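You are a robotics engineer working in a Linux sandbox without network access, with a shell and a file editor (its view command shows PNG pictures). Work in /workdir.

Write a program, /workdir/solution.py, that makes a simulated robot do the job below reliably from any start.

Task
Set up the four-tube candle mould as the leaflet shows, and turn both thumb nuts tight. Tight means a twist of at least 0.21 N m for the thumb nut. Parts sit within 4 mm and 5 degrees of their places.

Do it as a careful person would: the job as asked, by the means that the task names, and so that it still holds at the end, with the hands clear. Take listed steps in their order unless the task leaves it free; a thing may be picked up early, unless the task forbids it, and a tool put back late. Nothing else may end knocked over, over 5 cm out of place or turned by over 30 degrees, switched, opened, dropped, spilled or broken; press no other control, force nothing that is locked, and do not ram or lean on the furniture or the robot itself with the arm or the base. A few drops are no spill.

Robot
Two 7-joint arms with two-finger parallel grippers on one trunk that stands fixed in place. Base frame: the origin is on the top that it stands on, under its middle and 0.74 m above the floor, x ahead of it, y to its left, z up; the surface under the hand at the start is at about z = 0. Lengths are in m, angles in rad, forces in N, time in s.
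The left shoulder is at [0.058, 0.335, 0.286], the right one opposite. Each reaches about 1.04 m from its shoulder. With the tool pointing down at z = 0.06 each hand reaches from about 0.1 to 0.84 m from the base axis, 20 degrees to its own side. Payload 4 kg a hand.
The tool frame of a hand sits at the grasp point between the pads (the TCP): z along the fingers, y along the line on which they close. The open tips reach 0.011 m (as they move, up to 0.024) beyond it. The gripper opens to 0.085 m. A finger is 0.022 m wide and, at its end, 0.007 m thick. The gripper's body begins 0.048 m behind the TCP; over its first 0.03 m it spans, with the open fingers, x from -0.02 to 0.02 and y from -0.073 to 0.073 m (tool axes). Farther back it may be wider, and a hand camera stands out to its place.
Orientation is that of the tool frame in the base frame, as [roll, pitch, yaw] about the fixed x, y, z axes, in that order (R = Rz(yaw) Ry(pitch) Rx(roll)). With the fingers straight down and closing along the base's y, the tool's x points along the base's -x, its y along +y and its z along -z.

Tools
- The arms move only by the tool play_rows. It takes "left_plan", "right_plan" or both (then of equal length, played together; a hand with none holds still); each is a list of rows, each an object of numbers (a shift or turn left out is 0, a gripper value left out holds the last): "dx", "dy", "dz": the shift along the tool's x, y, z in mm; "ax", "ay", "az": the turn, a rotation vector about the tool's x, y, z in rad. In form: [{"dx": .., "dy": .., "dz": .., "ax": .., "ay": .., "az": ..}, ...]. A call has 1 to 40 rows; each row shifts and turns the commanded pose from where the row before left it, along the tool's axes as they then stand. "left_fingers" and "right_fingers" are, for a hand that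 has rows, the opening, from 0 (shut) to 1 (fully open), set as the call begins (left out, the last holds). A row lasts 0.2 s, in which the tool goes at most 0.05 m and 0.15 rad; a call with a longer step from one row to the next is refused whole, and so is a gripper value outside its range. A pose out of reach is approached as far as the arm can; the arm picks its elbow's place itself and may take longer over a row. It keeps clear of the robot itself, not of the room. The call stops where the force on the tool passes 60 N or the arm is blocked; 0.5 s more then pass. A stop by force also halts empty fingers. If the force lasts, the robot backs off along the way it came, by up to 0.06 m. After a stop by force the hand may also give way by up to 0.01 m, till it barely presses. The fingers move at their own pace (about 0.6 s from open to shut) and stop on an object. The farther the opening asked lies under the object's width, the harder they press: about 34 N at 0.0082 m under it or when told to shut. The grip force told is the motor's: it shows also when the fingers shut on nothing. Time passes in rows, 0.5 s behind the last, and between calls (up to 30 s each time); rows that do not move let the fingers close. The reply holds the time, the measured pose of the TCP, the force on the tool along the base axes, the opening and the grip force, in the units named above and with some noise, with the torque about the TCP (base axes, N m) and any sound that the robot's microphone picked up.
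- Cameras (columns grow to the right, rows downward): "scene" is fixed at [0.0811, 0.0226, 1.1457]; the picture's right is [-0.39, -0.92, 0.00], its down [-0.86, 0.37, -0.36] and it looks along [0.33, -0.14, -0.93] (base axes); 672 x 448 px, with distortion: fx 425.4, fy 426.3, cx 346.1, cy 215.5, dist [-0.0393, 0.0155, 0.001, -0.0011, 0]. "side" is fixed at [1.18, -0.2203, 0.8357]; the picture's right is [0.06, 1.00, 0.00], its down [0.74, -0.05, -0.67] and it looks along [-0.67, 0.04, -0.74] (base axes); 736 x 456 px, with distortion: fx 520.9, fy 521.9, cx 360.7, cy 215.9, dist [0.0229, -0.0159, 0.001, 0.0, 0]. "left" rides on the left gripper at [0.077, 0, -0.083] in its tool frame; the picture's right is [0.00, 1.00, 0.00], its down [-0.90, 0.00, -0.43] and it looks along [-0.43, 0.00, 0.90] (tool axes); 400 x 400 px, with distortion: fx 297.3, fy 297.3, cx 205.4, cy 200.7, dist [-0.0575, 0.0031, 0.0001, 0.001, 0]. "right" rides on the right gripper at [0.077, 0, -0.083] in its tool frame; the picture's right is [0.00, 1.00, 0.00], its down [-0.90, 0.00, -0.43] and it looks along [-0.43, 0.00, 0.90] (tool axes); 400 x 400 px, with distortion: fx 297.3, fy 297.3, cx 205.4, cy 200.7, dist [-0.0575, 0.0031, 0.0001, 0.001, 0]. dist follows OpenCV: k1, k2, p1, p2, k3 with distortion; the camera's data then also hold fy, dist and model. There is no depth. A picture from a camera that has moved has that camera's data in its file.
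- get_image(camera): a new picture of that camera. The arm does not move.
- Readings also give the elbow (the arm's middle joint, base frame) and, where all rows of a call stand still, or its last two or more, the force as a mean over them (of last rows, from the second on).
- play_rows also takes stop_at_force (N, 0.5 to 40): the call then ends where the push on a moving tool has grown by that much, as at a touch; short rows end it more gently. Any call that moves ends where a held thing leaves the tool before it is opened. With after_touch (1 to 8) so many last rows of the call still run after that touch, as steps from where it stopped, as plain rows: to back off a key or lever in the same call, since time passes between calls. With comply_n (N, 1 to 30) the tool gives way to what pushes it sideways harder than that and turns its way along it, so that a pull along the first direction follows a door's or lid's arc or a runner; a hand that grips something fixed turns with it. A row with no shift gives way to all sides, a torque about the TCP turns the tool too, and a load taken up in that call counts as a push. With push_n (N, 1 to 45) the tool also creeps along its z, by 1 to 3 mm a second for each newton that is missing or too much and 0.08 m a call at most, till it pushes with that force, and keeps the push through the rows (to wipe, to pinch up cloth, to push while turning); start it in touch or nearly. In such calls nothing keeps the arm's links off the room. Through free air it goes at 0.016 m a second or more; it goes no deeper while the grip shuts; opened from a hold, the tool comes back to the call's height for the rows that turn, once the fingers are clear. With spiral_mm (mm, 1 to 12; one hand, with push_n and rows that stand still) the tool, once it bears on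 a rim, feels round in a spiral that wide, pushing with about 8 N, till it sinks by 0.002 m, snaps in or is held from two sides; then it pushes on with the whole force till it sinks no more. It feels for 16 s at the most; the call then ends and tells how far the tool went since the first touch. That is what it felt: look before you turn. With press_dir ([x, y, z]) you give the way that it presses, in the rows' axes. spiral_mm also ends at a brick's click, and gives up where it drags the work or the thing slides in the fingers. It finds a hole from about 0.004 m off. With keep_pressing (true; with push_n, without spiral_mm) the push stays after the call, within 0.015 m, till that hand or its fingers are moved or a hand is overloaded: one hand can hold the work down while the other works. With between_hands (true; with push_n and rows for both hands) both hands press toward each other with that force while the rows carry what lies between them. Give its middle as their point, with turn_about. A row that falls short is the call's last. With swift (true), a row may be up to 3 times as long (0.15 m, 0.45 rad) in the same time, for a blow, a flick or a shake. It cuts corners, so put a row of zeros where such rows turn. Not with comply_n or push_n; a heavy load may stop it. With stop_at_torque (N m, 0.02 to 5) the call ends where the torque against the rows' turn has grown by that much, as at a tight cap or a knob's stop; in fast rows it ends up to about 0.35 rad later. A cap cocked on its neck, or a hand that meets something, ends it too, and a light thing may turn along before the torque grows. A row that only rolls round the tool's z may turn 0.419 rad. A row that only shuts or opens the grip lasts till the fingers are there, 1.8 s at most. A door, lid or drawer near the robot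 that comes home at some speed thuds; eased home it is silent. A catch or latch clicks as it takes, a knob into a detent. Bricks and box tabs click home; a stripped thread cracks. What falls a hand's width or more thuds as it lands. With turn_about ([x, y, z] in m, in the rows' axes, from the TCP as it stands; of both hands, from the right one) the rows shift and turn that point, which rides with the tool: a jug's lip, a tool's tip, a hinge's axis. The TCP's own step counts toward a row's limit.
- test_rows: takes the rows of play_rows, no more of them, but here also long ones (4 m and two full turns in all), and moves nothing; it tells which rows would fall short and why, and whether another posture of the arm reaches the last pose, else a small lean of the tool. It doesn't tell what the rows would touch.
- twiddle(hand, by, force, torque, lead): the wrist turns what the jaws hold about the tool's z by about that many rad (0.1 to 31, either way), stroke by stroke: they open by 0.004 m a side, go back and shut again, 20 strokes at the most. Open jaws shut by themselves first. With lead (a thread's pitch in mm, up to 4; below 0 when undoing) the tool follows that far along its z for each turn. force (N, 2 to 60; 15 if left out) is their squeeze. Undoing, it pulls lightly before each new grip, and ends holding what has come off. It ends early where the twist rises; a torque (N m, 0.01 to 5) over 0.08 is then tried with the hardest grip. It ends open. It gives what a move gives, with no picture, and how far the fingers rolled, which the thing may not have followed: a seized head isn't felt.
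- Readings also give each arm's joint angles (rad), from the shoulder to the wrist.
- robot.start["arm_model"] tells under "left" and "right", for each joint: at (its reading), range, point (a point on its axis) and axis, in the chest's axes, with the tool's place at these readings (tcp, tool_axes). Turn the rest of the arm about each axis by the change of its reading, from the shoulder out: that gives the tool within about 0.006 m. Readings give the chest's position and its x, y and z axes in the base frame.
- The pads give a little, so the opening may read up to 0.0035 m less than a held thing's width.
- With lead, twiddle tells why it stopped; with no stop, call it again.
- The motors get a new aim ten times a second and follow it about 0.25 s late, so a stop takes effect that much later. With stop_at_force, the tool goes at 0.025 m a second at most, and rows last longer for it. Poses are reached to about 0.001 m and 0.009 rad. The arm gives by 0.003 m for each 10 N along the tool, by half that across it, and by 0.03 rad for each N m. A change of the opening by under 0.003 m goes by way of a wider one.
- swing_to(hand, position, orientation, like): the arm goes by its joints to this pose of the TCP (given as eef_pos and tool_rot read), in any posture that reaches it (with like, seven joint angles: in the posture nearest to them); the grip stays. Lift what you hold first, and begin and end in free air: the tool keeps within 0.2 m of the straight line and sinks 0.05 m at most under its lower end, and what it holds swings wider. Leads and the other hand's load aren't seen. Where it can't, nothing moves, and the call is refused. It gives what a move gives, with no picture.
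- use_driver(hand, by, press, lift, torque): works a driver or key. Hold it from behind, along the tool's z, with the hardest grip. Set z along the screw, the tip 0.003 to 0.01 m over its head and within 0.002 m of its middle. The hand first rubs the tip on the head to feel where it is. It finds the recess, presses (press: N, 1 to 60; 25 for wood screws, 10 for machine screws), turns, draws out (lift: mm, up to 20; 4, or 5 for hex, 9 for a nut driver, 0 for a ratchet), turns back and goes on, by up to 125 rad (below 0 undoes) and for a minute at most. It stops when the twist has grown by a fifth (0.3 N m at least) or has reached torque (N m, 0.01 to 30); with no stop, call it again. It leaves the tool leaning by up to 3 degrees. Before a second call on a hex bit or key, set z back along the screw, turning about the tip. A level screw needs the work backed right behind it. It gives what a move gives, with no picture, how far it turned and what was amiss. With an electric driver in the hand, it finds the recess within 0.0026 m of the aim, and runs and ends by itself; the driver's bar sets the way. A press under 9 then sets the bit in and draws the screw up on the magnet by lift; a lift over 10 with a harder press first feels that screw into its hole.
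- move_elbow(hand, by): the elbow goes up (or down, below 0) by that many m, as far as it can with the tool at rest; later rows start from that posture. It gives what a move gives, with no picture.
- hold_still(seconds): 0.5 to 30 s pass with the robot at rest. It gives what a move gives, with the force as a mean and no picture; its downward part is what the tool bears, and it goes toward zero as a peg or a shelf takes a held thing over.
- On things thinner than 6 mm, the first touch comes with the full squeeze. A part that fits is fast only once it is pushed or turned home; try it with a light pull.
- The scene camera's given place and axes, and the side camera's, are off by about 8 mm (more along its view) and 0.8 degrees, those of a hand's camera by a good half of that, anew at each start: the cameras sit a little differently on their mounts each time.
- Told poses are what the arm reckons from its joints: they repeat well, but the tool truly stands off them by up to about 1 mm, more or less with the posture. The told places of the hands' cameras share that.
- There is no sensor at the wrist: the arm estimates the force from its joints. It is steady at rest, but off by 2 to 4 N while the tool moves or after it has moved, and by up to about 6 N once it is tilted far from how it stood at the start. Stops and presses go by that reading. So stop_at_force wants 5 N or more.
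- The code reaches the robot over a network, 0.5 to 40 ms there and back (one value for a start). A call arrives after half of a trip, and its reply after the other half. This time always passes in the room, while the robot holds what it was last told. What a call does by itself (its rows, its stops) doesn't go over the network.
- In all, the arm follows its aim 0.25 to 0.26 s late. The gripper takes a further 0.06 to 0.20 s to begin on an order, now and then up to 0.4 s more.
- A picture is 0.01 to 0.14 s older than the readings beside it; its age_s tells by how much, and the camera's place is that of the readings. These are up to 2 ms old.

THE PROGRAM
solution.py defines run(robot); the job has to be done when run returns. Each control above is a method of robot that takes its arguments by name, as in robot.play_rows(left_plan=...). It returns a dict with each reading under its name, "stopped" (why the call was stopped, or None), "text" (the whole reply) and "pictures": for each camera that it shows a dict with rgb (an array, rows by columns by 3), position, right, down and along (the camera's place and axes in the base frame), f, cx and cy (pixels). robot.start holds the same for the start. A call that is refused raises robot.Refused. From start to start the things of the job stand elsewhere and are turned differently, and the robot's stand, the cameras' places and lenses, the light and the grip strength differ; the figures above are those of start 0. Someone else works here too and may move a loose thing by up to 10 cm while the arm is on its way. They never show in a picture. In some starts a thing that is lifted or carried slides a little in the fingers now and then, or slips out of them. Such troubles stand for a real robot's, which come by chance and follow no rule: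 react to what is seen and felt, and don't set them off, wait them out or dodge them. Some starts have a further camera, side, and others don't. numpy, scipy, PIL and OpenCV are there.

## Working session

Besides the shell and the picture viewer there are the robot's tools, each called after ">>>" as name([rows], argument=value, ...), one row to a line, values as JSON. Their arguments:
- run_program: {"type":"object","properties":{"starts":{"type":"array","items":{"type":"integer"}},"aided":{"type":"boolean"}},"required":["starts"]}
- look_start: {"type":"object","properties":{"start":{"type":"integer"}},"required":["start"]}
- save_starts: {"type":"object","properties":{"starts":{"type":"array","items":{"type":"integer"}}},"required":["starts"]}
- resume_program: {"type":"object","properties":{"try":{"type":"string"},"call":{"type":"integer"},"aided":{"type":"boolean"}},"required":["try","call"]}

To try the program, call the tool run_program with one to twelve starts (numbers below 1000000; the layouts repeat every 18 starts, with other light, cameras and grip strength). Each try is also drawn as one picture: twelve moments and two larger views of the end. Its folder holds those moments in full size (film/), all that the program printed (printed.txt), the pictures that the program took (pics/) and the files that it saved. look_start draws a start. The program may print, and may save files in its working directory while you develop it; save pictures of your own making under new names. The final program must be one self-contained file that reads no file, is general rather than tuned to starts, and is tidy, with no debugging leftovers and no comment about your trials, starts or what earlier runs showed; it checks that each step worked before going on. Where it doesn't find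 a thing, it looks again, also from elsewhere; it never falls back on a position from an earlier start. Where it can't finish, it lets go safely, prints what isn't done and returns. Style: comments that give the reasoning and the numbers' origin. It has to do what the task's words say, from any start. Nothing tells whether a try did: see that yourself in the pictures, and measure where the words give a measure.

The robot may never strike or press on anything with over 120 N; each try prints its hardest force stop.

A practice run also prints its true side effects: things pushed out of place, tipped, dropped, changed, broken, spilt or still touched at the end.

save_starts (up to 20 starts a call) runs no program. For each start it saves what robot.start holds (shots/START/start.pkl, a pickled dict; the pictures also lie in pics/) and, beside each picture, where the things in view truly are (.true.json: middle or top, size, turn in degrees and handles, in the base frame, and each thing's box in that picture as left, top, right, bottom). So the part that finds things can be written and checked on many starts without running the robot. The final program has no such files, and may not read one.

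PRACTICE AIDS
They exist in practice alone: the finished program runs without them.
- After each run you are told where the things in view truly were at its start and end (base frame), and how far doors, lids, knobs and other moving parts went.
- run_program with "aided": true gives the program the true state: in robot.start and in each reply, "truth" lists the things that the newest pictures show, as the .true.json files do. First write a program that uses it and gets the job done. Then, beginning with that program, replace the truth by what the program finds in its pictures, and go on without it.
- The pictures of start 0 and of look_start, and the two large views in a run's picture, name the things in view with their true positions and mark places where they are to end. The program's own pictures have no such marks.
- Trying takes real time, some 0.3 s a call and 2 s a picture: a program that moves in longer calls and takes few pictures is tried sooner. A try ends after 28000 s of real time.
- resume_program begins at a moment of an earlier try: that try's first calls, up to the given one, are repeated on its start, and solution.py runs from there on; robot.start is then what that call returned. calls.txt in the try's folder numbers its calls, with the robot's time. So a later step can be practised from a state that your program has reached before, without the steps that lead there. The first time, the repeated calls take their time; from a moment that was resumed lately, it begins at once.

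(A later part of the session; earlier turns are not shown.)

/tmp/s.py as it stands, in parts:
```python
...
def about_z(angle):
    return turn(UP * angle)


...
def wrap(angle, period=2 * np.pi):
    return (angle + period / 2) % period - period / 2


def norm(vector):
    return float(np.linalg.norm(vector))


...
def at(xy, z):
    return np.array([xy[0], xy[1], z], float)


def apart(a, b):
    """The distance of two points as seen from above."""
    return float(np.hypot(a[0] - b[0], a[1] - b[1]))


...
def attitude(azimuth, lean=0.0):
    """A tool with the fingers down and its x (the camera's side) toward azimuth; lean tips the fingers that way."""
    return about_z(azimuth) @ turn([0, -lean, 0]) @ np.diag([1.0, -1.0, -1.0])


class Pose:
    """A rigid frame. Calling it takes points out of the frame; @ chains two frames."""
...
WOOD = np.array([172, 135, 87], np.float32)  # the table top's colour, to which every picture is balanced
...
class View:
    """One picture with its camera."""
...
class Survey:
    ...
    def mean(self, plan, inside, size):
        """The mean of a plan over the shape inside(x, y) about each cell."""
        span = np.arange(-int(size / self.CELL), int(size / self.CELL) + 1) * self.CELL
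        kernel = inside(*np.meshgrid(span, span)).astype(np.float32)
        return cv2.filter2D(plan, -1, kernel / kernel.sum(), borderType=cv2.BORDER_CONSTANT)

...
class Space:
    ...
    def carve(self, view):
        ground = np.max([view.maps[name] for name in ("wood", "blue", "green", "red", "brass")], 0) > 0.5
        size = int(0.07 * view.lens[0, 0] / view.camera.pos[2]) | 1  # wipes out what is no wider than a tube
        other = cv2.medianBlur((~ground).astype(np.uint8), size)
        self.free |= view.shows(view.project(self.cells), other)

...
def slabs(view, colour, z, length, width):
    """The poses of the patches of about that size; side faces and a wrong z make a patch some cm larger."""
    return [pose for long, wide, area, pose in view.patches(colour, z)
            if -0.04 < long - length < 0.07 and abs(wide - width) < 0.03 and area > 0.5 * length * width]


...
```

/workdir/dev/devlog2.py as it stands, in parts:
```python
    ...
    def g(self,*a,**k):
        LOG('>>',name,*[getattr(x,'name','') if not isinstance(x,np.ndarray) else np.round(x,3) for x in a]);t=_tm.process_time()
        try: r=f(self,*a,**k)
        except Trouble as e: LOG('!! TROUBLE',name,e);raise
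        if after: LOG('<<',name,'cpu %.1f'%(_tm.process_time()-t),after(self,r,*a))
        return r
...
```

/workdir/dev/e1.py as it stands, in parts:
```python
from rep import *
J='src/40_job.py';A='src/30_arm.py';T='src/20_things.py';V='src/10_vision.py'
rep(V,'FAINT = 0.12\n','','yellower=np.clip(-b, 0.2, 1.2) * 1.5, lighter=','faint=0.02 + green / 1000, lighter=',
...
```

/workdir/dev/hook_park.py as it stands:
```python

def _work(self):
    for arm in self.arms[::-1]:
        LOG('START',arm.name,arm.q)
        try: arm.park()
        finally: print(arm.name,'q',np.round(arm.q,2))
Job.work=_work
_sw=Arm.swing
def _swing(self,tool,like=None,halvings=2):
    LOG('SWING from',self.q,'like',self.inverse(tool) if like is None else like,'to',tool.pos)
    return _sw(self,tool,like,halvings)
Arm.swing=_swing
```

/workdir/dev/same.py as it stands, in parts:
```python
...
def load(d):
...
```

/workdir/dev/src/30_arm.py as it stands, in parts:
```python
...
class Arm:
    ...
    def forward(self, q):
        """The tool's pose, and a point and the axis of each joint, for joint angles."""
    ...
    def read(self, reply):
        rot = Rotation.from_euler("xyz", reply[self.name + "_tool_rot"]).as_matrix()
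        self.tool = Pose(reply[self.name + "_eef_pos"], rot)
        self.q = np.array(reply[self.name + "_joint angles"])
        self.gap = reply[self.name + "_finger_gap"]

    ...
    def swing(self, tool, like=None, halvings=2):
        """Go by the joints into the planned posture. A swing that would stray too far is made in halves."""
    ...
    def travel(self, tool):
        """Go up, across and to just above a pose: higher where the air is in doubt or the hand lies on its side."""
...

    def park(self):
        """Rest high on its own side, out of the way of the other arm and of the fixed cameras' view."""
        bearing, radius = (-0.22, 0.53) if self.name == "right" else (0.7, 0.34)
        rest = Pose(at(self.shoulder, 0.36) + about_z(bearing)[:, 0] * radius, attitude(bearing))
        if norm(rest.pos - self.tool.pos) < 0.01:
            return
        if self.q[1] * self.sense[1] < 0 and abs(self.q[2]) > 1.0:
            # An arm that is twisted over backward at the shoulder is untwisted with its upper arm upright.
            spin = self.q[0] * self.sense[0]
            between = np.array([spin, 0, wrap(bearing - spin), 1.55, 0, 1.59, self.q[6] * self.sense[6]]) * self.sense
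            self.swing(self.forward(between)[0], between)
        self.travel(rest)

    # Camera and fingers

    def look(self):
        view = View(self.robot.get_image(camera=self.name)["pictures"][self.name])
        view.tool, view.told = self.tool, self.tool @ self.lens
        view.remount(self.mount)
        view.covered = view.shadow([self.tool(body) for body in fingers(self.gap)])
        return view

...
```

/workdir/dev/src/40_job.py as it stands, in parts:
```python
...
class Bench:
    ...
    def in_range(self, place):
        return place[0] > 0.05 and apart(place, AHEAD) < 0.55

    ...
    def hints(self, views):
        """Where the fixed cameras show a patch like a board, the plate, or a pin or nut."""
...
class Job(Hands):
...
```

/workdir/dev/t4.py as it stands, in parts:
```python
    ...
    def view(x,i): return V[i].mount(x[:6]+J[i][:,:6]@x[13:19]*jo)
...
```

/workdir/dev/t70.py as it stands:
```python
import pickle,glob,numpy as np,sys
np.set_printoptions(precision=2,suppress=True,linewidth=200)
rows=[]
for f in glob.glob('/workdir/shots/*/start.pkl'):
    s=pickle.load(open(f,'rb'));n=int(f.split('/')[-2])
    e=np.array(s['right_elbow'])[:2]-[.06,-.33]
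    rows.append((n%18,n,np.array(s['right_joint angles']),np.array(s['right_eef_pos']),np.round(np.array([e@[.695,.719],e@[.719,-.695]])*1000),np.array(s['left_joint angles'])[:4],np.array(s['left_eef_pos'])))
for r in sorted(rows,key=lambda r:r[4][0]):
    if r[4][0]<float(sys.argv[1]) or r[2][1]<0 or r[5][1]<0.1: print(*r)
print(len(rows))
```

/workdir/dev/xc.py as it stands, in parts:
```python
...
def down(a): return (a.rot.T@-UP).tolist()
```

>>> save_starts(starts=[1020,1021,1022,1023,1024,1025,1026,1027,1028,1029,1030,1031,1032,1033,1034,1035,1036,1037,1038,1039])

```text
shots/1020: start.pkl, pics/000_scene.true.json, pics/000_right.true.json, pics/000_left.true.json, pics/000_side.true.json
shots/1021: start.pkl, pics/000_scene.true.json, pics/000_right.true.json, pics/000_left.true.json, pics/000_side.true.json
shots/1022: start.pkl, pics/000_scene.true.json, pics/000_right.true.json, pics/000_left.true.json, pics/000_side.true.json
shots/1023: start.pkl, pics/000_scene.true.json, pics/000_right.true.json, pics/000_left.true.json, pics/000_side.true.json
shots/1024: start.pkl, pics/000_scene.true.json, pics/000_right.true.json, pics/000_left.true.json, pics/000_side.true.json
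shots/1025: start.pkl, pics/000_scene.true.json, pics/000_right.true.json, pics/000_left.true.json, pics/000_side.true.json
shots/1026: start.pkl, pics/000_scene.true.json, pics/000_right.true.json, pics/000_left.true.json, pics/000_side.true.json
shots/1027: start.pkl, pics/000_scene.true.json, pics/000_right.true.json, pics/000_left.true.json, pics/000_side.true.json
shots/1028: start.pkl, pics/000_scene.true.json, pics/000_right.true.json, pics/000_left.true.json, pics/000_side.true.json
shots/1029: start.pkl, pics/000_scene.true.json, pics/000_right.true.json, pics/000_left.true.json, pics/000_side.true.json
shots/1030: start.pkl, pics/000_scene.true.json, pics/000_right.true.json, pics/000_left.true.json, pics/000_side.true.json
shots/1031: start.pkl, pics/000_scene.true.json, pics/000_right.true.json, pics/000_left.true.json, pics/000_side.true.json
shots/1032: start.pkl, pics/000_scene.true.json, pics/000_right.true.json, pics/000_left.true.json, pics/000_side.true.json
shots/1033: start.pkl, pics/000_scene.true.json, pics/000_right.true.json, pics/000_left.true.json, pics/000_side.true.json
shots/1034: start.pkl, pics/000_scene.true.json, pics/000_right.true.json, pics/000_left.true.json, pics/000_side.true.json
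shots/1035: start.pkl, pics/000_scene.true.json, pics/000_right.true.json, pics/000_left.true.json, pics/000_side.true.json
shots/1036: start.pkl, pics/000_scene.true.json, pics/000_right.true.json, pics/000_left.true.json, pics/000_side.true.json
shots/1037: start.pkl, pics/000_scene.true.json, pics/000_right.true.json, pics/000_left.true.json, pics/000_side.true.json
shots/1038: start.pkl, pics/000_scene.true.json, pics/000_right.true.json, pics/000_left.true.json, pics/000_side.true.json
shots/1039: start.pkl, pics/000_scene.true.json, pics/000_right.true.json, pics/000_left.true.json, pics/000_side.true.json
```

>>> save_starts(starts=[1040,1041,1042,1043,1044,1045,1046,1047,1048,1049,1050,1051,1052,1053,1054,1055,1056,1057,1058,1059])

```text
shots/1040: start.pkl, pics/000_scene.true.json, pics/000_right.true.json, pics/000_left.true.json, pics/000_side.true.json
shots/1041: start.pkl, pics/000_scene.true.json, pics/000_right.true.json, pics/000_left.true.json, pics/000_side.true.json
shots/1042: start.pkl, pics/000_scene.true.json, pics/000_right.true.json, pics/000_left.true.json, pics/000_side.true.json
shots/1043: start.pkl, pics/000_scene.true.json, pics/000_right.true.json, pics/000_left.true.json, pics/000_side.true.json
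shots/1044: start.pkl, pics/000_scene.true.json, pics/000_right.true.json, pics/000_left.true.json, pics/000_side.true.json
shots/1045: start.pkl, pics/000_scene.true.json, pics/000_right.true.json, pics/000_left.true.json, pics/000_side.true.json
shots/1046: start.pkl, pics/000_scene.true.json, pics/000_right.true.json, pics/000_left.true.json, pics/000_side.true.json
shots/1047: start.pkl, pics/000_scene.true.json, pics/000_right.true.json, pics/000_left.true.json, pics/000_side.true.json
shots/1048: start.pkl, pics/000_scene.true.json, pics/000_right.true.json, pics/000_left.true.json, pics/000_side.true.json
shots/1049: start.pkl, pics/000_scene.true.json, pics/000_right.true.json, pics/000_left.true.json, pics/000_side.true.json
shots/1050: start.pkl, pics/000_scene.true.json, pics/000_right.true.json, pics/000_left.true.json, pics/000_side.true.json
shots/1051: start.pkl, pics/000_scene.true.json, pics/000_right.true.json, pics/000_left.true.json, pics/000_side.true.json
shots/1052: start.pkl, pics/000_scene.true.json, pics/000_right.true.json, pics/000_left.true.json, pics/000_side.true.json
shots/1053: start.pkl, pics/000_scene.true.json, pics/000_right.true.json, pics/000_left.true.json, pics/000_side.true.json
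shots/1054: start.pkl, pics/000_scene.true.json, pics/000_right.true.json, pics/000_left.true.json, pics/000_side.true.json
shots/1055: start.pkl, pics/000_scene.true.json, pics/000_right.true.json, pics/000_left.true.json, pics/000_side.true.json
shots/1056: start.pkl, pics/000_scene.true.json, pics/000_right.true.json, pics/000_left.true.json, pics/000_side.true.json
shots/1057: start.pkl, pics/000_scene.true.json, pics/000_right.true.json, pics/000_left.true.json, pics/000_side.true.json
shots/1058: start.pkl, pics/000_scene.true.json, pics/000_right.true.json, pics/000_left.true.json, pics/000_side.true.json
shots/1059: start.pkl, pics/000_scene.true.json, pics/000_right.true.json, pics/000_left.true.json, pics/000_side.true.json
```

>>> save_starts(starts=[1060,1061,1062,1063,1064,1065,1066,1067,1068,1069,1070,1071,1072,1073,1074,1075,1076,1077,1078,1079])

```text
shots/1060: start.pkl, pics/000_scene.true.json, pics/000_right.true.json, pics/000_left.true.json, pics/000_side.true.json
shots/1061: start.pkl, pics/000_scene.true.json, pics/000_right.true.json, pics/000_left.true.json, pics/000_side.true.json
shots/1062: start.pkl, pics/000_scene.true.json, pics/000_right.true.json, pics/000_left.true.json, pics/000_side.true.json
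shots/1063: start.pkl, pics/000_scene.true.json, pics/000_right.true.json, pics/000_left.true.json, pics/000_side.true.json
shots/1064: start.pkl, pics/000_scene.true.json, pics/000_right.true.json, pics/000_left.true.json, pics/000_side.true.json
shots/1065: start.pkl, pics/000_scene.true.json, pics/000_right.true.json, pics/000_left.true.json, pics/000_side.true.json
shots/1066: start.pkl, pics/000_scene.true.json, pics/000_right.true.json, pics/000_left.true.json, pics/000_side.true.json
shots/1067: start.pkl, pics/000_scene.true.json, pics/000_right.true.json, pics/000_left.true.json, pics/000_side.true.json
shots/1068: start.pkl, pics/000_scene.true.json, pics/000_right.true.json, pics/000_left.true.json, pics/000_side.true.json
shots/1069: start.pkl, pics/000_scene.true.json, pics/000_right.true.json, pics/000_left.true.json, pics/000_side.true.json
shots/1070: start.pkl, pics/000_scene.true.json, pics/000_right.true.json, pics/000_left.true.json, pics/000_side.true.json
shots/1071: start.pkl, pics/000_scene.true.json, pics/000_right.true.json, pics/000_left.true.json, pics/000_side.true.json
shots/1072: start.pkl, pics/000_scene.true.json, pics/000_right.true.json, pics/000_left.true.json, pics/000_side.true.json
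shots/1073: start.pkl, pics/000_scene.true.json, pics/000_right.true.json, pics/000_left.true.json, pics/000_side.true.json
shots/1074: start.pkl, pics/000_scene.true.json, pics/000_right.true.json, pics/000_left.true.json, pics/000_side.true.json
shots/1075: start.pkl, pics/000_scene.true.json, pics/000_right.true.json, pics/000_left.true.json, pics/000_side.true.json
shots/1076: start.pkl, pics/000_scene.true.json, pics/000_right.true.json, pics/000_left.true.json, pics/000_side.true.json
shots/1077: start.pkl, pics/000_scene.true.json, pics/000_right.true.json, pics/000_left.true.json, pics/000_side.true.json
shots/1078: start.pkl, pics/000_scene.true.json, pics/000_right.true.json, pics/000_left.true.json, pics/000_side.true.json
shots/1079: start.pkl, pics/000_scene.true.json, pics/000_right.true.json, pics/000_left.true.json, pics/000_side.true.json
```

>>> save_starts(starts=[1080,1081,1082,1083,1084,1085,1086,1087,1088,1089,1090,1091,1092,1093,1094,1095,1096,1097,1098,1099])

```text
shots/1080: start.pkl, pics/000_scene.true.json, pics/000_right.true.json, pics/000_left.true.json, pics/000_side.true.json
shots/1081: start.pkl, pics/000_scene.true.json, pics/000_right.true.json, pics/000_left.true.json, pics/000_side.true.json
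shots/1082: start.pkl, pics/000_scene.true.json, pics/000_right.true.json, pics/000_left.true.json, pics/000_side.true.json
shots/1083: start.pkl, pics/000_scene.true.json, pics/000_right.true.json, pics/000_left.true.json, pics/000_side.true.json
shots/1084: start.pkl, pics/000_scene.true.json, pics/000_right.true.json, pics/000_left.true.json, pics/000_side.true.json
shots/1085: start.pkl, pics/000_scene.true.json, pics/000_right.true.json, pics/000_left.true.json, pics/000_side.true.json
shots/1086: start.pkl, pics/000_scene.true.json, pics/000_right.true.json, pics/000_left.true.json, pics/000_side.true.json
shots/1087: start.pkl, pics/000_scene.true.json, pics/000_right.true.json, pics/000_left.true.json, pics/000_side.true.json
shots/1088: start.pkl, pics/000_scene.true.json, pics/000_right.true.json, pics/000_left.true.json, pics/000_side.true.json
shots/1089: start.pkl, pics/000_scene.true.json, pics/000_right.true.json, pics/000_left.true.json, pics/000_side.true.json
shots/1090: start.pkl, pics/000_scene.true.json, pics/000_right.true.json, pics/000_left.true.json, pics/000_side.true.json
shots/1091: start.pkl, pics/000_scene.true.json, pics/000_right.true.json, pics/000_left.true.json, pics/000_side.true.json
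shots/1092: start.pkl, pics/000_scene.true.json, pics/000_right.true.json, pics/000_left.true.json, pics/000_side.true.json
shots/1093: start.pkl, pics/000_scene.true.json, pics/000_right.true.json, pics/000_left.true.json, pics/000_side.true.json
shots/1094: start.pkl, pics/000_scene.true.json, pics/000_right.true.json, pics/000_left.true.json, pics/000_side.true.json
shots/1095: start.pkl, pics/000_scene.true.json, pics/000_right.true.json, pics/000_left.true.json, pics/000_side.true.json
shots/1096: start.pkl, pics/000_scene.true.json, pics/000_right.true.json, pics/000_left.true.json, pics/000_side.true.json
shots/1097: start.pkl, pics/000_scene.true.json, pics/000_right.true.json, pics/000_left.true.json, pics/000_side.true.json
shots/1098: start.pkl, pics/000_scene.true.json, pics/000_right.true.json, pics/000_left.true.json, pics/000_side.true.json
shots/1099: start.pkl, pics/000_scene.true.json, pics/000_right.true.json, pics/000_left.true.json, pics/000_side.true.json
```

```bash
cd /workdir; python dev/t70.py 15
```

```text
13 103 [ 2.15 -0.53  1.33  1.73  0.52  1.55  2.28] [ 0.38 -0.25  0.34] [-35. 205.] [ 0.11  0.39 -0.58  1.51] [0.44 0.12 0.28]
9 1035 [ 2.2  -0.53  1.35  1.67  0.51  1.59  2.28] [ 0.39 -0.25  0.35] [-26. 205.] [ 0.5   0.23 -0.25  1.49] [0.37 0.07 0.34]
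9 405 [-1.2   0.09 -0.33  1.41  0.03  1.65 -2.27] [ 0.28 -0.6   0.42] [-21.  32.] [ 0.33  0.4  -0.35  1.35] [0.45 0.08 0.32]
13 139 [ 2.23 -0.54  1.39  1.72  0.53  1.53  2.25] [ 0.39 -0.24  0.33] [-20. 210.] [ 0.    0.29 -0.56  1.56] [0.43 0.16 0.31]
8 1016 [ 2.23 -0.53  1.39  1.7   0.52  1.55  2.26] [ 0.39 -0.24  0.34] [-19. 208.] [-0.01  0.25 -0.54  1.47] [0.43 0.17 0.35]
2 1010 [ 2.26 -0.53  1.4   1.66  0.52  1.58  2.25] [ 0.39 -0.24  0.35] [-12. 206.] [ 0.14  0.41 -0.56  1.52] [0.45 0.11 0.27]
1 127 [ 2.27 -0.61  1.62  1.66  0.61  1.47  2.44] [ 0.46 -0.29  0.3 ] [-12. 235.] [-0.09  0.32 -0.74  1.47] [0.43 0.16 0.34]
1 1063 [-0.93  0.1  -0.08  1.67  0.01  1.37 -2.29] [ 0.29 -0.59  0.33] [-11.  39.] [ 0.15  0.41 -0.53  1.56] [0.45 0.11 0.26]
14 122 [-0.88  0.1  -0.04  1.71  0.    1.32 -2.3 ] [ 0.29 -0.59  0.32] [-10.  43.] [ 0.04  0.29 -0.55  1.45] [0.43 0.16 0.34]
9 135 [-0.89  0.08  0.02  1.62  0.    1.44 -2.23] [ 0.27 -0.6   0.35] [-10.  34.] [ 0.17  0.43 -0.55  1.46] [0.45 0.1  0.28]
13 1021 [-0.86  0.11  0.    1.75  0.    1.28 -2.28] [ 0.29 -0.59  0.31] [-9. 45.] [ 0.14  0.41 -0.57  1.46] [0.45 0.11 0.29]
9 1089 [-0.85  0.08  0.07  1.56 -0.01  1.5  -2.23] [ 0.28 -0.6   0.37] [-8. 32.] [ 0.01  0.39 -0.64  1.61] [0.44 0.14 0.26]
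2 1082 [-0.85  0.09  0.01  1.63  0.    1.42 -2.28] [ 0.29 -0.59  0.35] [-8. 36.] [ 0.46  0.22 -0.28  1.51] [0.37 0.08 0.34]
139
```

```bash
cd /workdir/dev; python - <<'EOF'
from rep import *
s=open('src/30_arm.py').read()
a=s.index('    def park(self):');b=s.index('    # Camera and fingers')
s=s[:a]+'''    def straighten(self, spin, bearing):
        """Stand the upper arm upright, turned by `spin`, with the forearm level toward a bearing and the hand down."""
        q = np.array([spin, 0, wrap(bearing - spin), 1.55, 0, 1.59, self.q[6] * self.sense[6]]) * self.sense
        self.swing(self.forward(q)[0], q)

    def park(self):
        """Rest high on its own side, out of the way of the other arm and of the fixed cameras' view."""
        bearing, radius = (-0.22, 0.53) if self.name == "right" else (0.7, 0.34)
        rest = Pose(at(self.shoulder, 0.36) + about_z(bearing)[:, 0] * radius, attitude(bearing))
        if norm(rest.pos - self.tool.pos) < 0.01:
            return
        spin, lean, swivel = (self.q * self.sense)[:3]
        if lean < 0 and abs(swivel) > 1.0:  # twisted over backward at the shoulder: untwist it while it is upright
            self.straighten(spin, bearing)
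        elif self.name == "right" and spin < -0.7 and lean < 0.2:
            # The elbow is tucked in behind the shelf's post, and has to come straight out before it goes forward.
            self.straighten(0.5, spin + swivel)
        self.travel(rest)

'''+s[b:]
open('src/30_arm.py','w').write(s)
EOF
./build hook_park.py
```

```text
(no output)
```

>>> run_program(starts=[405,1063,1021,1089,1035], aided=true)

```text
start 405: the program ran to its end; ended at 20 s after 3 calls; force stops 0; side effects: none; picture: runs/034_start405/film.png
truly, at the start (base frame, m): mould base middle [0.464, -0.077, 0.082], turned 141.0 degrees; wick pin middle [0.747, -0.157, 0.083], turned 140.0 degrees; mould tube middle [0.824, -0.221, 0.069], turned 140.0 degrees; wick pin middle [0.705, -0.208, 0.083], turned 140.0 degrees; mould tube middle [0.782, -0.272, 0.069], turned 140.0 degrees; wick pin middle [0.663, -0.259, 0.083], turned 140.0 degrees; mould tube middle [0.741, -0.323, 0.069], turned 140.0 degrees; wick pin middle [0.621, -0.31, 0.083], turned 140.0 degrees; mould tube middle [0.699, -0.374, 0.069], turned 140.0 degrees; top plate middle [0.292, 0.189, 0.03], turned -142.0 degrees; spacer sleeve middle [0.21, 0.253, 0.068], turned 128.0 degrees; spacer sleeve middle [0.155, 0.21, 0.068], turned 128.0 degrees; thumb nut middle [0.354, 0.079, 0.008], turned -1.0 degrees; thumb nut middle [0.579, 0.127, 0.008], turned 90.0 degrees; stock carton middle [0.077, -0.789, 0.311], turned 136.0 degrees; pan board middle [0.252, 0.241, 0.012], turned 128.0 degrees
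truly, at the end (base frame, m): mould base middle [0.464, -0.077, 0.082], turned 141.0 degrees; wick pin middle [0.747, -0.157, 0.083], turned 140.0 degrees; mould tube middle [0.824, -0.221, 0.069], turned 140.0 degrees; wick pin middle [0.705, -0.208, 0.083], turned 140.0 degrees; mould tube middle [0.782, -0.272, 0.069], turned 140.0 degrees; wick pin middle [0.663, -0.259, 0.083], turned 140.0 degrees; mould tube middle [0.741, -0.323, 0.069], turned 140.0 degrees; wick pin middle [0.621, -0.31, 0.083], turned 140.0 degrees; mould tube middle [0.699, -0.374, 0.069], turned 140.0 degrees; top plate middle [0.292, 0.189, 0.03], turned -142.0 degrees; spacer sleeve middle [0.21, 0.253, 0.068], turned 128.0 degrees; spacer sleeve middle [0.155, 0.21, 0.068], turned 128.0 degrees; thumb nut middle [0.354, 0.079, 0.008], turned -1.0 degrees; thumb nut middle [0.579, 0.127, 0.008], turned 90.0 degrees; tube board middle [0.731, -0.272, 0.012], turned 140.0 degrees
right q [-0.    0.55  0.45  0.97 -0.23  1.66  0.15]
left q [-0.6   0.06  0.12  1.62 -0.01  1.46  0.01]
Not done: 4 x wick pin not in place, 4 x tube not in place, 2 x spacer sleeve not in place, 1 x top plate not in place, 2 x thumb nut not in place, 2 x thumb nut not tight.

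start 1063: the program ran to its end; ended at 21 s after 4 calls; force stops 0; side effects: none; picture: runs/034_start1063/film.png
truly, at the start (base frame, m): mould base middle [0.552, -0.086, 0.082], turned -119.0 degrees; wick pin middle [0.731, -0.129, 0.083], turned 143.0 degrees; mould tube middle [0.811, -0.189, 0.069], turned 143.0 degrees; wick pin middle [0.692, -0.182, 0.083], turned 143.0 degrees; mould tube middle [0.772, -0.242, 0.069], turned 143.0 degrees; wick pin middle [0.652, -0.235, 0.083], turned 143.0 degrees; mould tube middle [0.733, -0.295, 0.069], turned 143.0 degrees; wick pin middle [0.613, -0.288, 0.083], turned 143.0 degrees; mould tube middle [0.693, -0.348, 0.069], turned 143.0 degrees; top plate middle [0.361, 0.105, 0.03], turned -147.0 degrees; spacer sleeve middle [0.286, 0.175, 0.068], turned 123.0 degrees; spacer sleeve middle [0.227, 0.136, 0.068], turned 123.0 degrees; thumb nut middle [0.345, 0.254, 0.017], turned -131.0 degrees; thumb nut middle [0.207, 0.335, 0.008], turned -157.0 degrees; pan board middle [0.326, 0.159, 0.012], turned 123.0 degrees; stock carton middle [0.077, -0.789, 0.311], turned 136.0 degrees
truly, at the end (base frame, m): mould base middle [0.552, -0.086, 0.082], turned -119.0 degrees; wick pin middle [0.731, -0.129, 0.083], turned 143.0 degrees; mould tube middle [0.811, -0.189, 0.069], turned 143.0 degrees; wick pin middle [0.692, -0.182, 0.083], turned 143.0 degrees; mould tube middle [0.772, -0.242, 0.069], turned 143.0 degrees; wick pin middle [0.652, -0.235, 0.083], turned 143.0 degrees; mould tube middle [0.733, -0.295, 0.069], turned 143.0 degrees; wick pin middle [0.613, -0.288, 0.083], turned 143.0 degrees; mould tube middle [0.693, -0.348, 0.069], turned 143.0 degrees; top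 plate middle [0.361, 0.105, 0.03], turned -147.0 degrees; spacer sleeve middle [0.286, 0.175, 0.068], turned 123.0 degrees; spacer sleeve middle [0.227, 0.136, 0.068], turned 123.0 degrees; thumb nut middle [0.345, 0.254, 0.017], turned -131.0 degrees; thumb nut middle [0.207, 0.335, 0.008], turned -157.0 degrees; tube board middle [0.72, -0.245, 0.012], turned 143.0 degrees
right q [-0.    0.55  0.45  0.97 -0.23  1.66  0.15]
left q [-0.56  0.06  0.15  1.62 -0.01  1.45  0.02]
Not done: 4 x wick pin not in place, 4 x tube not in place, 2 x spacer sleeve not in place, 1 x top plate not in place, 2 x thumb nut not in place, 2 x thumb nut not tight.

start 1021: the program ran to its end; ended at 20 s after 4 calls; force stops 0; side effects: none; picture: runs/034_start1021/film.png
truly, at the start (base frame, m): mould base middle [0.479, 0.008, 0.082], turned 111.0 degrees; wick pin middle [0.768, -0.155, 0.083], turned 136.0 degrees; mould tube middle [0.839, -0.225, 0.069], turned 136.0 degrees; wick pin middle [0.722, -0.202, 0.083], turned 136.0 degrees; mould tube middle [0.794, -0.272, 0.069], turned 136.0 degrees; wick pin middle [0.676, -0.25, 0.083], turned 136.0 degrees; mould tube middle [0.748, -0.319, 0.069], turned 136.0 degrees; wick pin middle [0.63, -0.297, 0.083], turned 136.0 degrees; mould tube middle [0.702, -0.367, 0.069], turned 136.0 degrees; top plate middle [0.31, 0.197, 0.03], turned -137.0 degrees; spacer sleeve middle [0.223, 0.253, 0.068], turned 133.0 degrees; spacer sleeve middle [0.172, 0.204, 0.068], turned 133.0 degrees; thumb nut middle [0.121, 0.041, 0.008], turned -24.0 degrees; thumb nut middle [0.278, 0.407, 0.017], turned 95.0 degrees; stock carton middle [0.077, -0.789, 0.311], turned 136.0 degrees; pan board middle [0.265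, 0.244, 0.012], turned 133.0 degrees
truly, at the end (base frame, m): mould base middle [0.479, 0.008, 0.082], turned 111.0 degrees; wick pin middle [0.768, -0.155, 0.083], turned 136.0 degrees; mould tube middle [0.839, -0.225, 0.069], turned 136.0 degrees; wick pin middle [0.722, -0.202, 0.083], turned 136.0 degrees; mould tube middle [0.794, -0.272, 0.069], turned 136.0 degrees; wick pin middle [0.676, -0.25, 0.083], turned 136.0 degrees; mould tube middle [0.748, -0.319, 0.069], turned 136.0 degrees; wick pin middle [0.63, -0.297, 0.083], turned 136.0 degrees; mould tube middle [0.702, -0.367, 0.069], turned 136.0 degrees; top plate middle [0.31, 0.197, 0.03], turned -137.0 degrees; spacer sleeve middle [0.223, 0.253, 0.068], turned 133.0 degrees; spacer sleeve middle [0.172, 0.204, 0.068], turned 133.0 degrees; thumb nut middle [0.121, 0.041, 0.008], turned -24.0 degrees; thumb nut middle [0.278, 0.407, 0.017], turned 95.0 degrees; tube board middle [0.742, -0.268, 0.012], turned 136.0 degrees
right q [-0.    0.56  0.45  0.97 -0.23  1.66  0.15]
left q [-0.61  0.07  0.1   1.62 -0.01  1.46  0.01]
Not done: 4 x wick pin not in place, 4 x tube not in place, 2 x spacer sleeve not in place, 1 x top plate not in place, 2 x thumb nut not in place, 2 x thumb nut not tight.

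start 1089: the program ran to its end; ended at 21 s after 4 calls; force stops 0; side effects: none; picture: runs/034_start1089/film.png
truly, at the start (base frame, m): mould base middle [0.464, -0.077, 0.082], turned 141.0 degrees; wick pin middle [0.747, -0.157, 0.083], turned 140.0 degrees; mould tube middle [0.824, -0.221, 0.069], turned 140.0 degrees; wick pin middle [0.705, -0.208, 0.083], turned 140.0 degrees; mould tube middle [0.782, -0.272, 0.069], turned 140.0 degrees; wick pin middle [0.663, -0.259, 0.083], turned 140.0 degrees; mould tube middle [0.741, -0.323, 0.069], turned 140.0 degrees; wick pin middle [0.621, -0.31, 0.083], turned 140.0 degrees; mould tube middle [0.699, -0.374, 0.069], turned 140.0 degrees; top plate middle [0.292, 0.189, 0.03], turned -142.0 degrees; spacer sleeve middle [0.21, 0.253, 0.068], turned 128.0 degrees; spacer sleeve middle [0.155, 0.21, 0.068], turned 128.0 degrees; thumb nut middle [0.354, 0.079, 0.008], turned -1.0 degrees; thumb nut middle [0.579, 0.127, 0.008], turned 90.0 degrees; stock carton middle [0.077, -0.789, 0.311], turned 136.0 degrees; pan board middle [0.252, 0.241, 0.012], turned 128.0 degrees
truly, at the end (base frame, m): mould base middle [0.464, -0.077, 0.082], turned 141.0 degrees; wick pin middle [0.747, -0.157, 0.083], turned 140.0 degrees; mould tube middle [0.824, -0.221, 0.069], turned 140.0 degrees; wick pin middle [0.705, -0.208, 0.083], turned 140.0 degrees; mould tube middle [0.782, -0.272, 0.069], turned 140.0 degrees; wick pin middle [0.663, -0.259, 0.083], turned 140.0 degrees; mould tube middle [0.741, -0.323, 0.069], turned 140.0 degrees; wick pin middle [0.621, -0.31, 0.083], turned 140.0 degrees; mould tube middle [0.699, -0.374, 0.069], turned 140.0 degrees; top plate middle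 [0.292, 0.189, 0.03], turned -142.0 degrees; spacer sleeve middle [0.21, 0.253, 0.068], turned 128.0 degrees; spacer sleeve middle [0.155, 0.21, 0.068], turned 128.0 degrees; thumb nut middle [0.354, 0.079, 0.008], turned -1.0 degrees; thumb nut middle [0.579, 0.127, 0.008], turned 90.0 degrees; tube board middle [0.731, -0.272, 0.012], turned 140.0 degrees
right q [ 0.    0.56  0.46  0.97 -0.24  1.66  0.16]
left q [-0.63  0.06  0.08  1.63 -0.01  1.45  0.02]
Not done: 4 x wick pin not in place, 4 x tube not in place, 2 x spacer sleeve not in place, 1 x top plate not in place, 2 x thumb nut not in place, 2 x thumb nut not tight.

start 1035: the program ran to its end; ended at 18 s after 3 calls; force stops 0; side effects: none; picture: runs/034_start1035/film.png
truly, at the start (base frame, m): mould base middle [0.464, -0.077, 0.082], turned 141.0 degrees; wick pin middle [0.747, -0.157, 0.083], turned 140.0 degrees; mould tube middle [0.824, -0.221, 0.069], turned 140.0 degrees; wick pin middle [0.705, -0.208, 0.083], turned 140.0 degrees; mould tube middle [0.782, -0.272, 0.069], turned 140.0 degrees; wick pin middle [0.663, -0.259, 0.083], turned 140.0 degrees; mould tube middle [0.741, -0.323, 0.069], turned 140.0 degrees; wick pin middle [0.621, -0.31, 0.083], turned 140.0 degrees; mould tube middle [0.699, -0.374, 0.069], turned 140.0 degrees; top plate middle [0.292, 0.189, 0.03], turned -142.0 degrees; spacer sleeve middle [0.21, 0.253, 0.068], turned 128.0 degrees; spacer sleeve middle [0.155, 0.21, 0.068], turned 128.0 degrees; thumb nut middle [0.354, 0.079, 0.008], turned -1.0 degrees; thumb nut middle [0.579, 0.127, 0.008], turned 90.0 degrees; mould leaflet middle [0.258, -0.213, 0.133], turned 136.0 degrees; pan board middle [0.252, 0.241, 0.012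], turned 128.0 degrees
truly, at the end (base frame, m): mould base middle [0.464, -0.077, 0.082], turned 141.0 degrees; wick pin middle [0.747, -0.157, 0.083], turned 140.0 degrees; mould tube middle [0.824, -0.221, 0.069], turned 140.0 degrees; wick pin middle [0.705, -0.208, 0.083], turned 140.0 degrees; mould tube middle [0.782, -0.272, 0.069], turned 140.0 degrees; wick pin middle [0.663, -0.259, 0.083], turned 140.0 degrees; mould tube middle [0.741, -0.323, 0.069], turned 140.0 degrees; wick pin middle [0.621, -0.31, 0.083], turned 140.0 degrees; mould tube middle [0.699, -0.374, 0.069], turned 140.0 degrees; top plate middle [0.292, 0.189, 0.03], turned -142.0 degrees; spacer sleeve middle [0.21, 0.253, 0.068], turned 128.0 degrees; spacer sleeve middle [0.155, 0.21, 0.068], turned 128.0 degrees; thumb nut middle [0.354, 0.079, 0.008], turned -1.0 degrees; thumb nut middle [0.579, 0.127, 0.008], turned 90.0 degrees; tube board middle [0.731, -0.272, 0.012], turned 140.0 degrees
right q [ 0.01  0.56  0.49  0.97 -0.25  1.66  0.17]
left q [-0.58  0.07  0.13  1.62 -0.01  1.46  0.02]
Not done: 4 x wick pin not in place, 4 x tube not in place, 2 x spacer sleeve not in place, 1 x top plate not in place, 2 x thumb nut not in place, 2 x thumb nut not tight.
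```

```bash
cd /workdir; grep -l "hardest press\|leant" runs/0{2,3}*/log.txt; for f in $(grep -l "leant" runs/02[0-9]*/log.txt); do echo $f; grep "leant" $f | cut -c1-420; done; grep -h "^#" runs/034_start405/log.txt | cut -c1-260
cd dev; cat > t71.py <<'EOF'
import sys,glob,pickle,json,numpy as np
exec(''.join(open(f).read() for f in sorted(glob.glob('src/*.py'))))
class R:
    def __init__(s,st): s.start=st
bad=0
for f in sorted(glob.glob('../shots/*/start.pkl')):
    st=pickle.load(open(f,'rb'));n=f.split('/')[2]
    T=json.load(open(f'../shots/{n}/pics/000_scene.true.json'));T=T if isinstance(T,list) else T['things']
    job=Job(R(st));v=View(st['pictures']['scene']);job.space.carve(v)
    P=[p for p in slabs(v,'green',.015,.28,.08) if job.in_range(p.pos)]
    b=[t for t in T if t['name']=='mould base'][0];c=b.get('centre',b.get('middle'))
    e=apart(P[0].pos,c) if P else 9
    H=job.hints([v])
    far=[(t['name'],round(min(apart(t.get('centre',t.get('middle')),h) for h in H),2)) for t in T if t['name'] in('wick pin','mould tube','top plate','spacer sleeve','thumb nut')]
    far=[x for x in far if x[1]>.2]
    if e>.04 or far or len(H)>5: print(n,round(e,3),len(H),far)
EOF
OMP_NUM_THREADS=1 python t71.py
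```

```text
runs/028_start405/log.txt
runs/028_start405/log.txt
#1 [3] swing r {} p [ 322.7 -601.9  421.3] r [-3.142  0.045 -2.651] F [-0.5  1.1 -0.8] M [-0.07 -0.1   0.09] g 85.3 0.1 q [-1.02  0.16 -0.22  1.33 -0.01  1.65 -1.85] the right upper arm leant on something, up to 65 N hardest press of base, trunk or arm so far: 63 N stopped (right hand): the arm was blocked (upper arm on something outside); the commanded pose is now the measured one
#1 [5] swing r {} p [ 279.5 -572.6  403.6] r [-3.14  -0.004 -3.142] F [ 0.2 -0.3  0.1] M [-0.06 -0.05  0.02] g 85.3 0.1 q [ 0.11  0.01  0.98  1.54 -0.01  1.59 -2.28]
#2 [13] swing r {} p [ 577.2 -445.5  359.5] r [ 3.142  0.    -0.222] F [-0.3  0.5  0.2] M [-0.14 -0.04  0.04] g 85.3 0.1 q [-0.    0.55  0.45  0.97 -0.23  1.66  0.15]
#3 [20] swing l {} p [319.2 549.3 360.2] r [3.141 0.    0.703] F [1.2 0.7 1.1] M [-0.05  0.05 -0.09] g 85.3 0.0 q [-0.6   0.06  0.12  1.62 -0.01  1.46  0.01]
1001 0.012 3 [('thumb nut', 0.23)]
1010 0.008 3 [('thumb nut', 0.23)]
1017 0.016 3 [('thumb nut', 0.25)]
1022 0.008 2 [('thumb nut', 0.26)]
103 0.004 3 [('thumb nut', 0.26)]
1030 9 3 []
1035 0.003 2 [('thumb nut', 0.29)]
1040 0.005 2 [('thumb nut', 0.26)]
1041 0.013 3 [('thumb nut', 0.23)]
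1050 0.012 2 [('thumb nut', 0.25)]
1056 9 3 []
1058 0.013 2 [('thumb nut', 0.28)]
1059 9 4 []
1061 0.014 2 [('thumb nut', 0.23)]
1064 0.016 3 [('thumb nut', 0.26)]
1071 0.007 2 [('thumb nut', 0.29)]
1087 9 2 [('thumb nut', 0.23)]
1088 0.014 3 [('thumb nut', 0.3)]
1094 0.012 2 [('thumb nut', 0.26)]
1095 0.01 3 [('thumb nut', 0.27)]
11 0.011 2 [('thumb nut', 0.29)]
122 0.008 2 [('thumb nut', 0.27)]
126 9 2 []
129 0.005 2 [('thumb nut', 0.22)]
13 0.013 3 [('thumb nut', 0.25)]
133 0.014 2 [('thumb nut', 0.23)]
2 0.014 3 [('thumb nut', 0.24)]
3 0.021 2 [('thumb nut', 0.24)]
9 0.013 2 [('thumb nut', 0.32)]
```

```bash
cd /workdir/dev; cat > t72.py <<'EOF'
import sys,glob,pickle,json,numpy as np
from PIL import Image
exec(''.join(open(f).read() for f in sorted(glob.glob('src/*.py'))))
rows=[]
for f in sorted(glob.glob('../shots/*/start.pkl')):
    st=pickle.load(open(f,'rb'));n=int(f.split('/')[2])
    for c in('left','right','scene'):
        raw=st['pictures'][c]['rgb'].astype(np.float32)
        rgb=cv2.GaussianBlur(raw,(0,0),.6)+6;p=rgb[::3,::3].reshape(-1,3);r,g,b=np.log(p/WOOD).T
        m=(abs(r-g)<.14)&(abs(b-g)<.15)&(abs(g)<.6)
        if m.mean()<.03: rows.append((n,c,m.mean(),0,0,0,0));continue
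        noise=np.median(abs(raw-cv2.GaussianBlur(raw,(0,0),1.2))[::3,::3].reshape(-1,3)[m])
        rows.append((n,c,m.mean(),np.median(g[m]),np.median((r-g)[m]),np.median((b-g)[m]),noise/np.exp(np.median(g[m]))))
for c in('left','right','scene'):
    R=[r for r in rows if r[1]==c and r[2]>.03]
    for i,name in((2,'share'),(3,'exp'),(4,'r'),(5,'b'),(6,'noise')):
        S=sorted(R,key=lambda r:r[i]);print(c,name,[(r[0],round(float(r[i]),2)) for r in S[:3]+[S[len(S)//2]]+S[-3:]])
ims=[Image.open(f'../shots/{n}/pics/000_scene.png').convert('RGB').resize((504,336)) for n in(1030,1056,1059,1087)]
o=Image.new('RGB',(1008,672))
for i,im in enumerate(ims): o.paste(im,(i%2*504,i//2*336))
o.save('a.png')
EOF
OMP_NUM_THREADS=1 python t72.py
```

```text
left share [(1000, 0.17), (1012, 0.19), (1020, 0.19), (1023, 0.26), (1003, 0.36), (135, 0.36), (1093, 0.36)]
left exp [(128, -0.17), (1031, -0.16), (1028, -0.15), (1053, 0.01), (1084, 0.22), (1015, 0.24), (1038, 0.32)]
left r [(1027, -0.11), (1024, -0.09), (1023, -0.08), (1096, -0.01), (1067, 0.05), (1039, 0.08), (1020, 0.11)]
left b [(1037, -0.05), (1050, -0.05), (1039, -0.04), (123, 0.0), (1027, 0.05), (1060, 0.06), (1021, 0.06)]
left noise [(103, 0.59), (1024, 0.6), (1023, 0.6), (1039, 0.9), (1062, 1.62), (1001, 1.64), (1031, 1.7)]
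right share [(1068, 0.28), (1098, 0.3), (1086, 0.3), (1062, 0.42), (1089, 0.57), (1046, 0.57), (122, 0.58)]
right exp [(136, -0.32), (1029, -0.26), (1074, -0.25), (1027, -0.05), (1099, 0.12), (121, 0.12), (1094, 0.15)]
right r [(1067, -0.09), (121, -0.06), (124, -0.06), (126, -0.0), (122, 0.07), (1006, 0.07), (1027, 0.09)]
right b [(1027, -0.08), (1006, -0.06), (1071, -0.05), (1083, 0.0), (15, 0.05), (1020, 0.05), (1060, 0.05)]
right noise [(122, 0.59), (134, 0.61), (1069, 0.64), (405, 0.95), (1009, 1.7), (1096, 1.73), (1097, 1.9)]
scene share [(1079, 0.16), (1092, 0.18), (1098, 0.18), (128, 0.25), (1067, 0.34), (1023, 0.35), (1077, 0.35)]
scene exp [(7, -0.24), (4, -0.2), (1022, -0.17), (1069, -0.05), (124, 0.14), (125, 0.17), (1093, 0.19)]
scene r [(1079, -0.08), (1058, -0.07), (13, -0.05), (127, -0.0), (1068, 0.06), (1006, 0.06), (1099, 0.1)]
scene b [(1099, -0.08), (1050, -0.07), (1076, -0.06), (1012, -0.01), (133, 0.04), (1079, 0.04), (1092, 0.06)]
scene noise [(405, 0.9), (122, 0.9), (1084, 0.91), (1026, 1.37), (1040, 1.99), (1081, 2.12), (135, 2.52)]
```

View /workdir/dev/a.png

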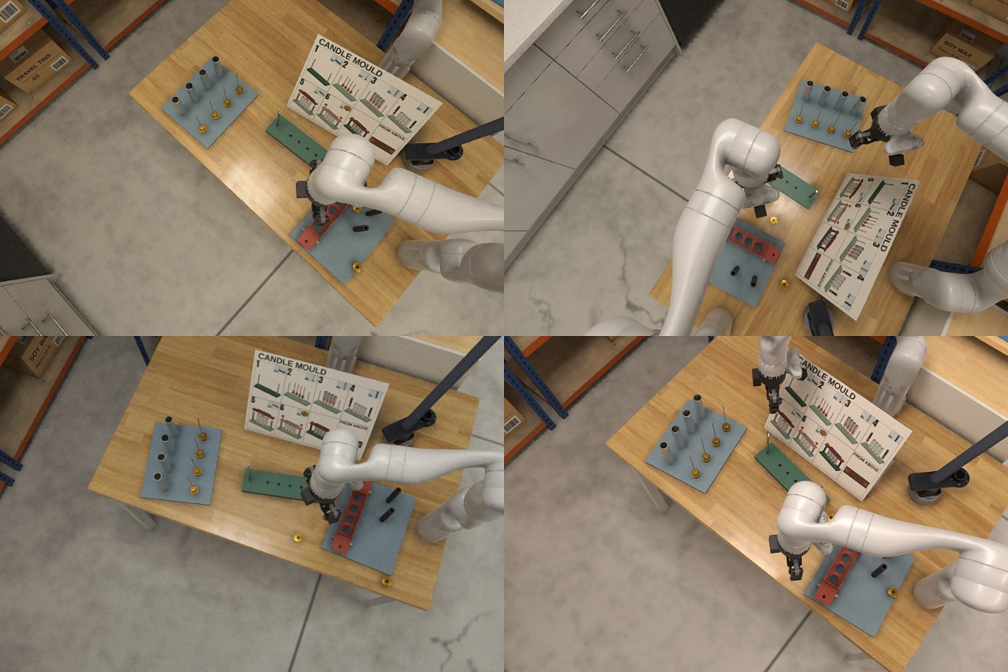

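```bash
cd /workdir/dev; ./build
```

```text
(no output)
```

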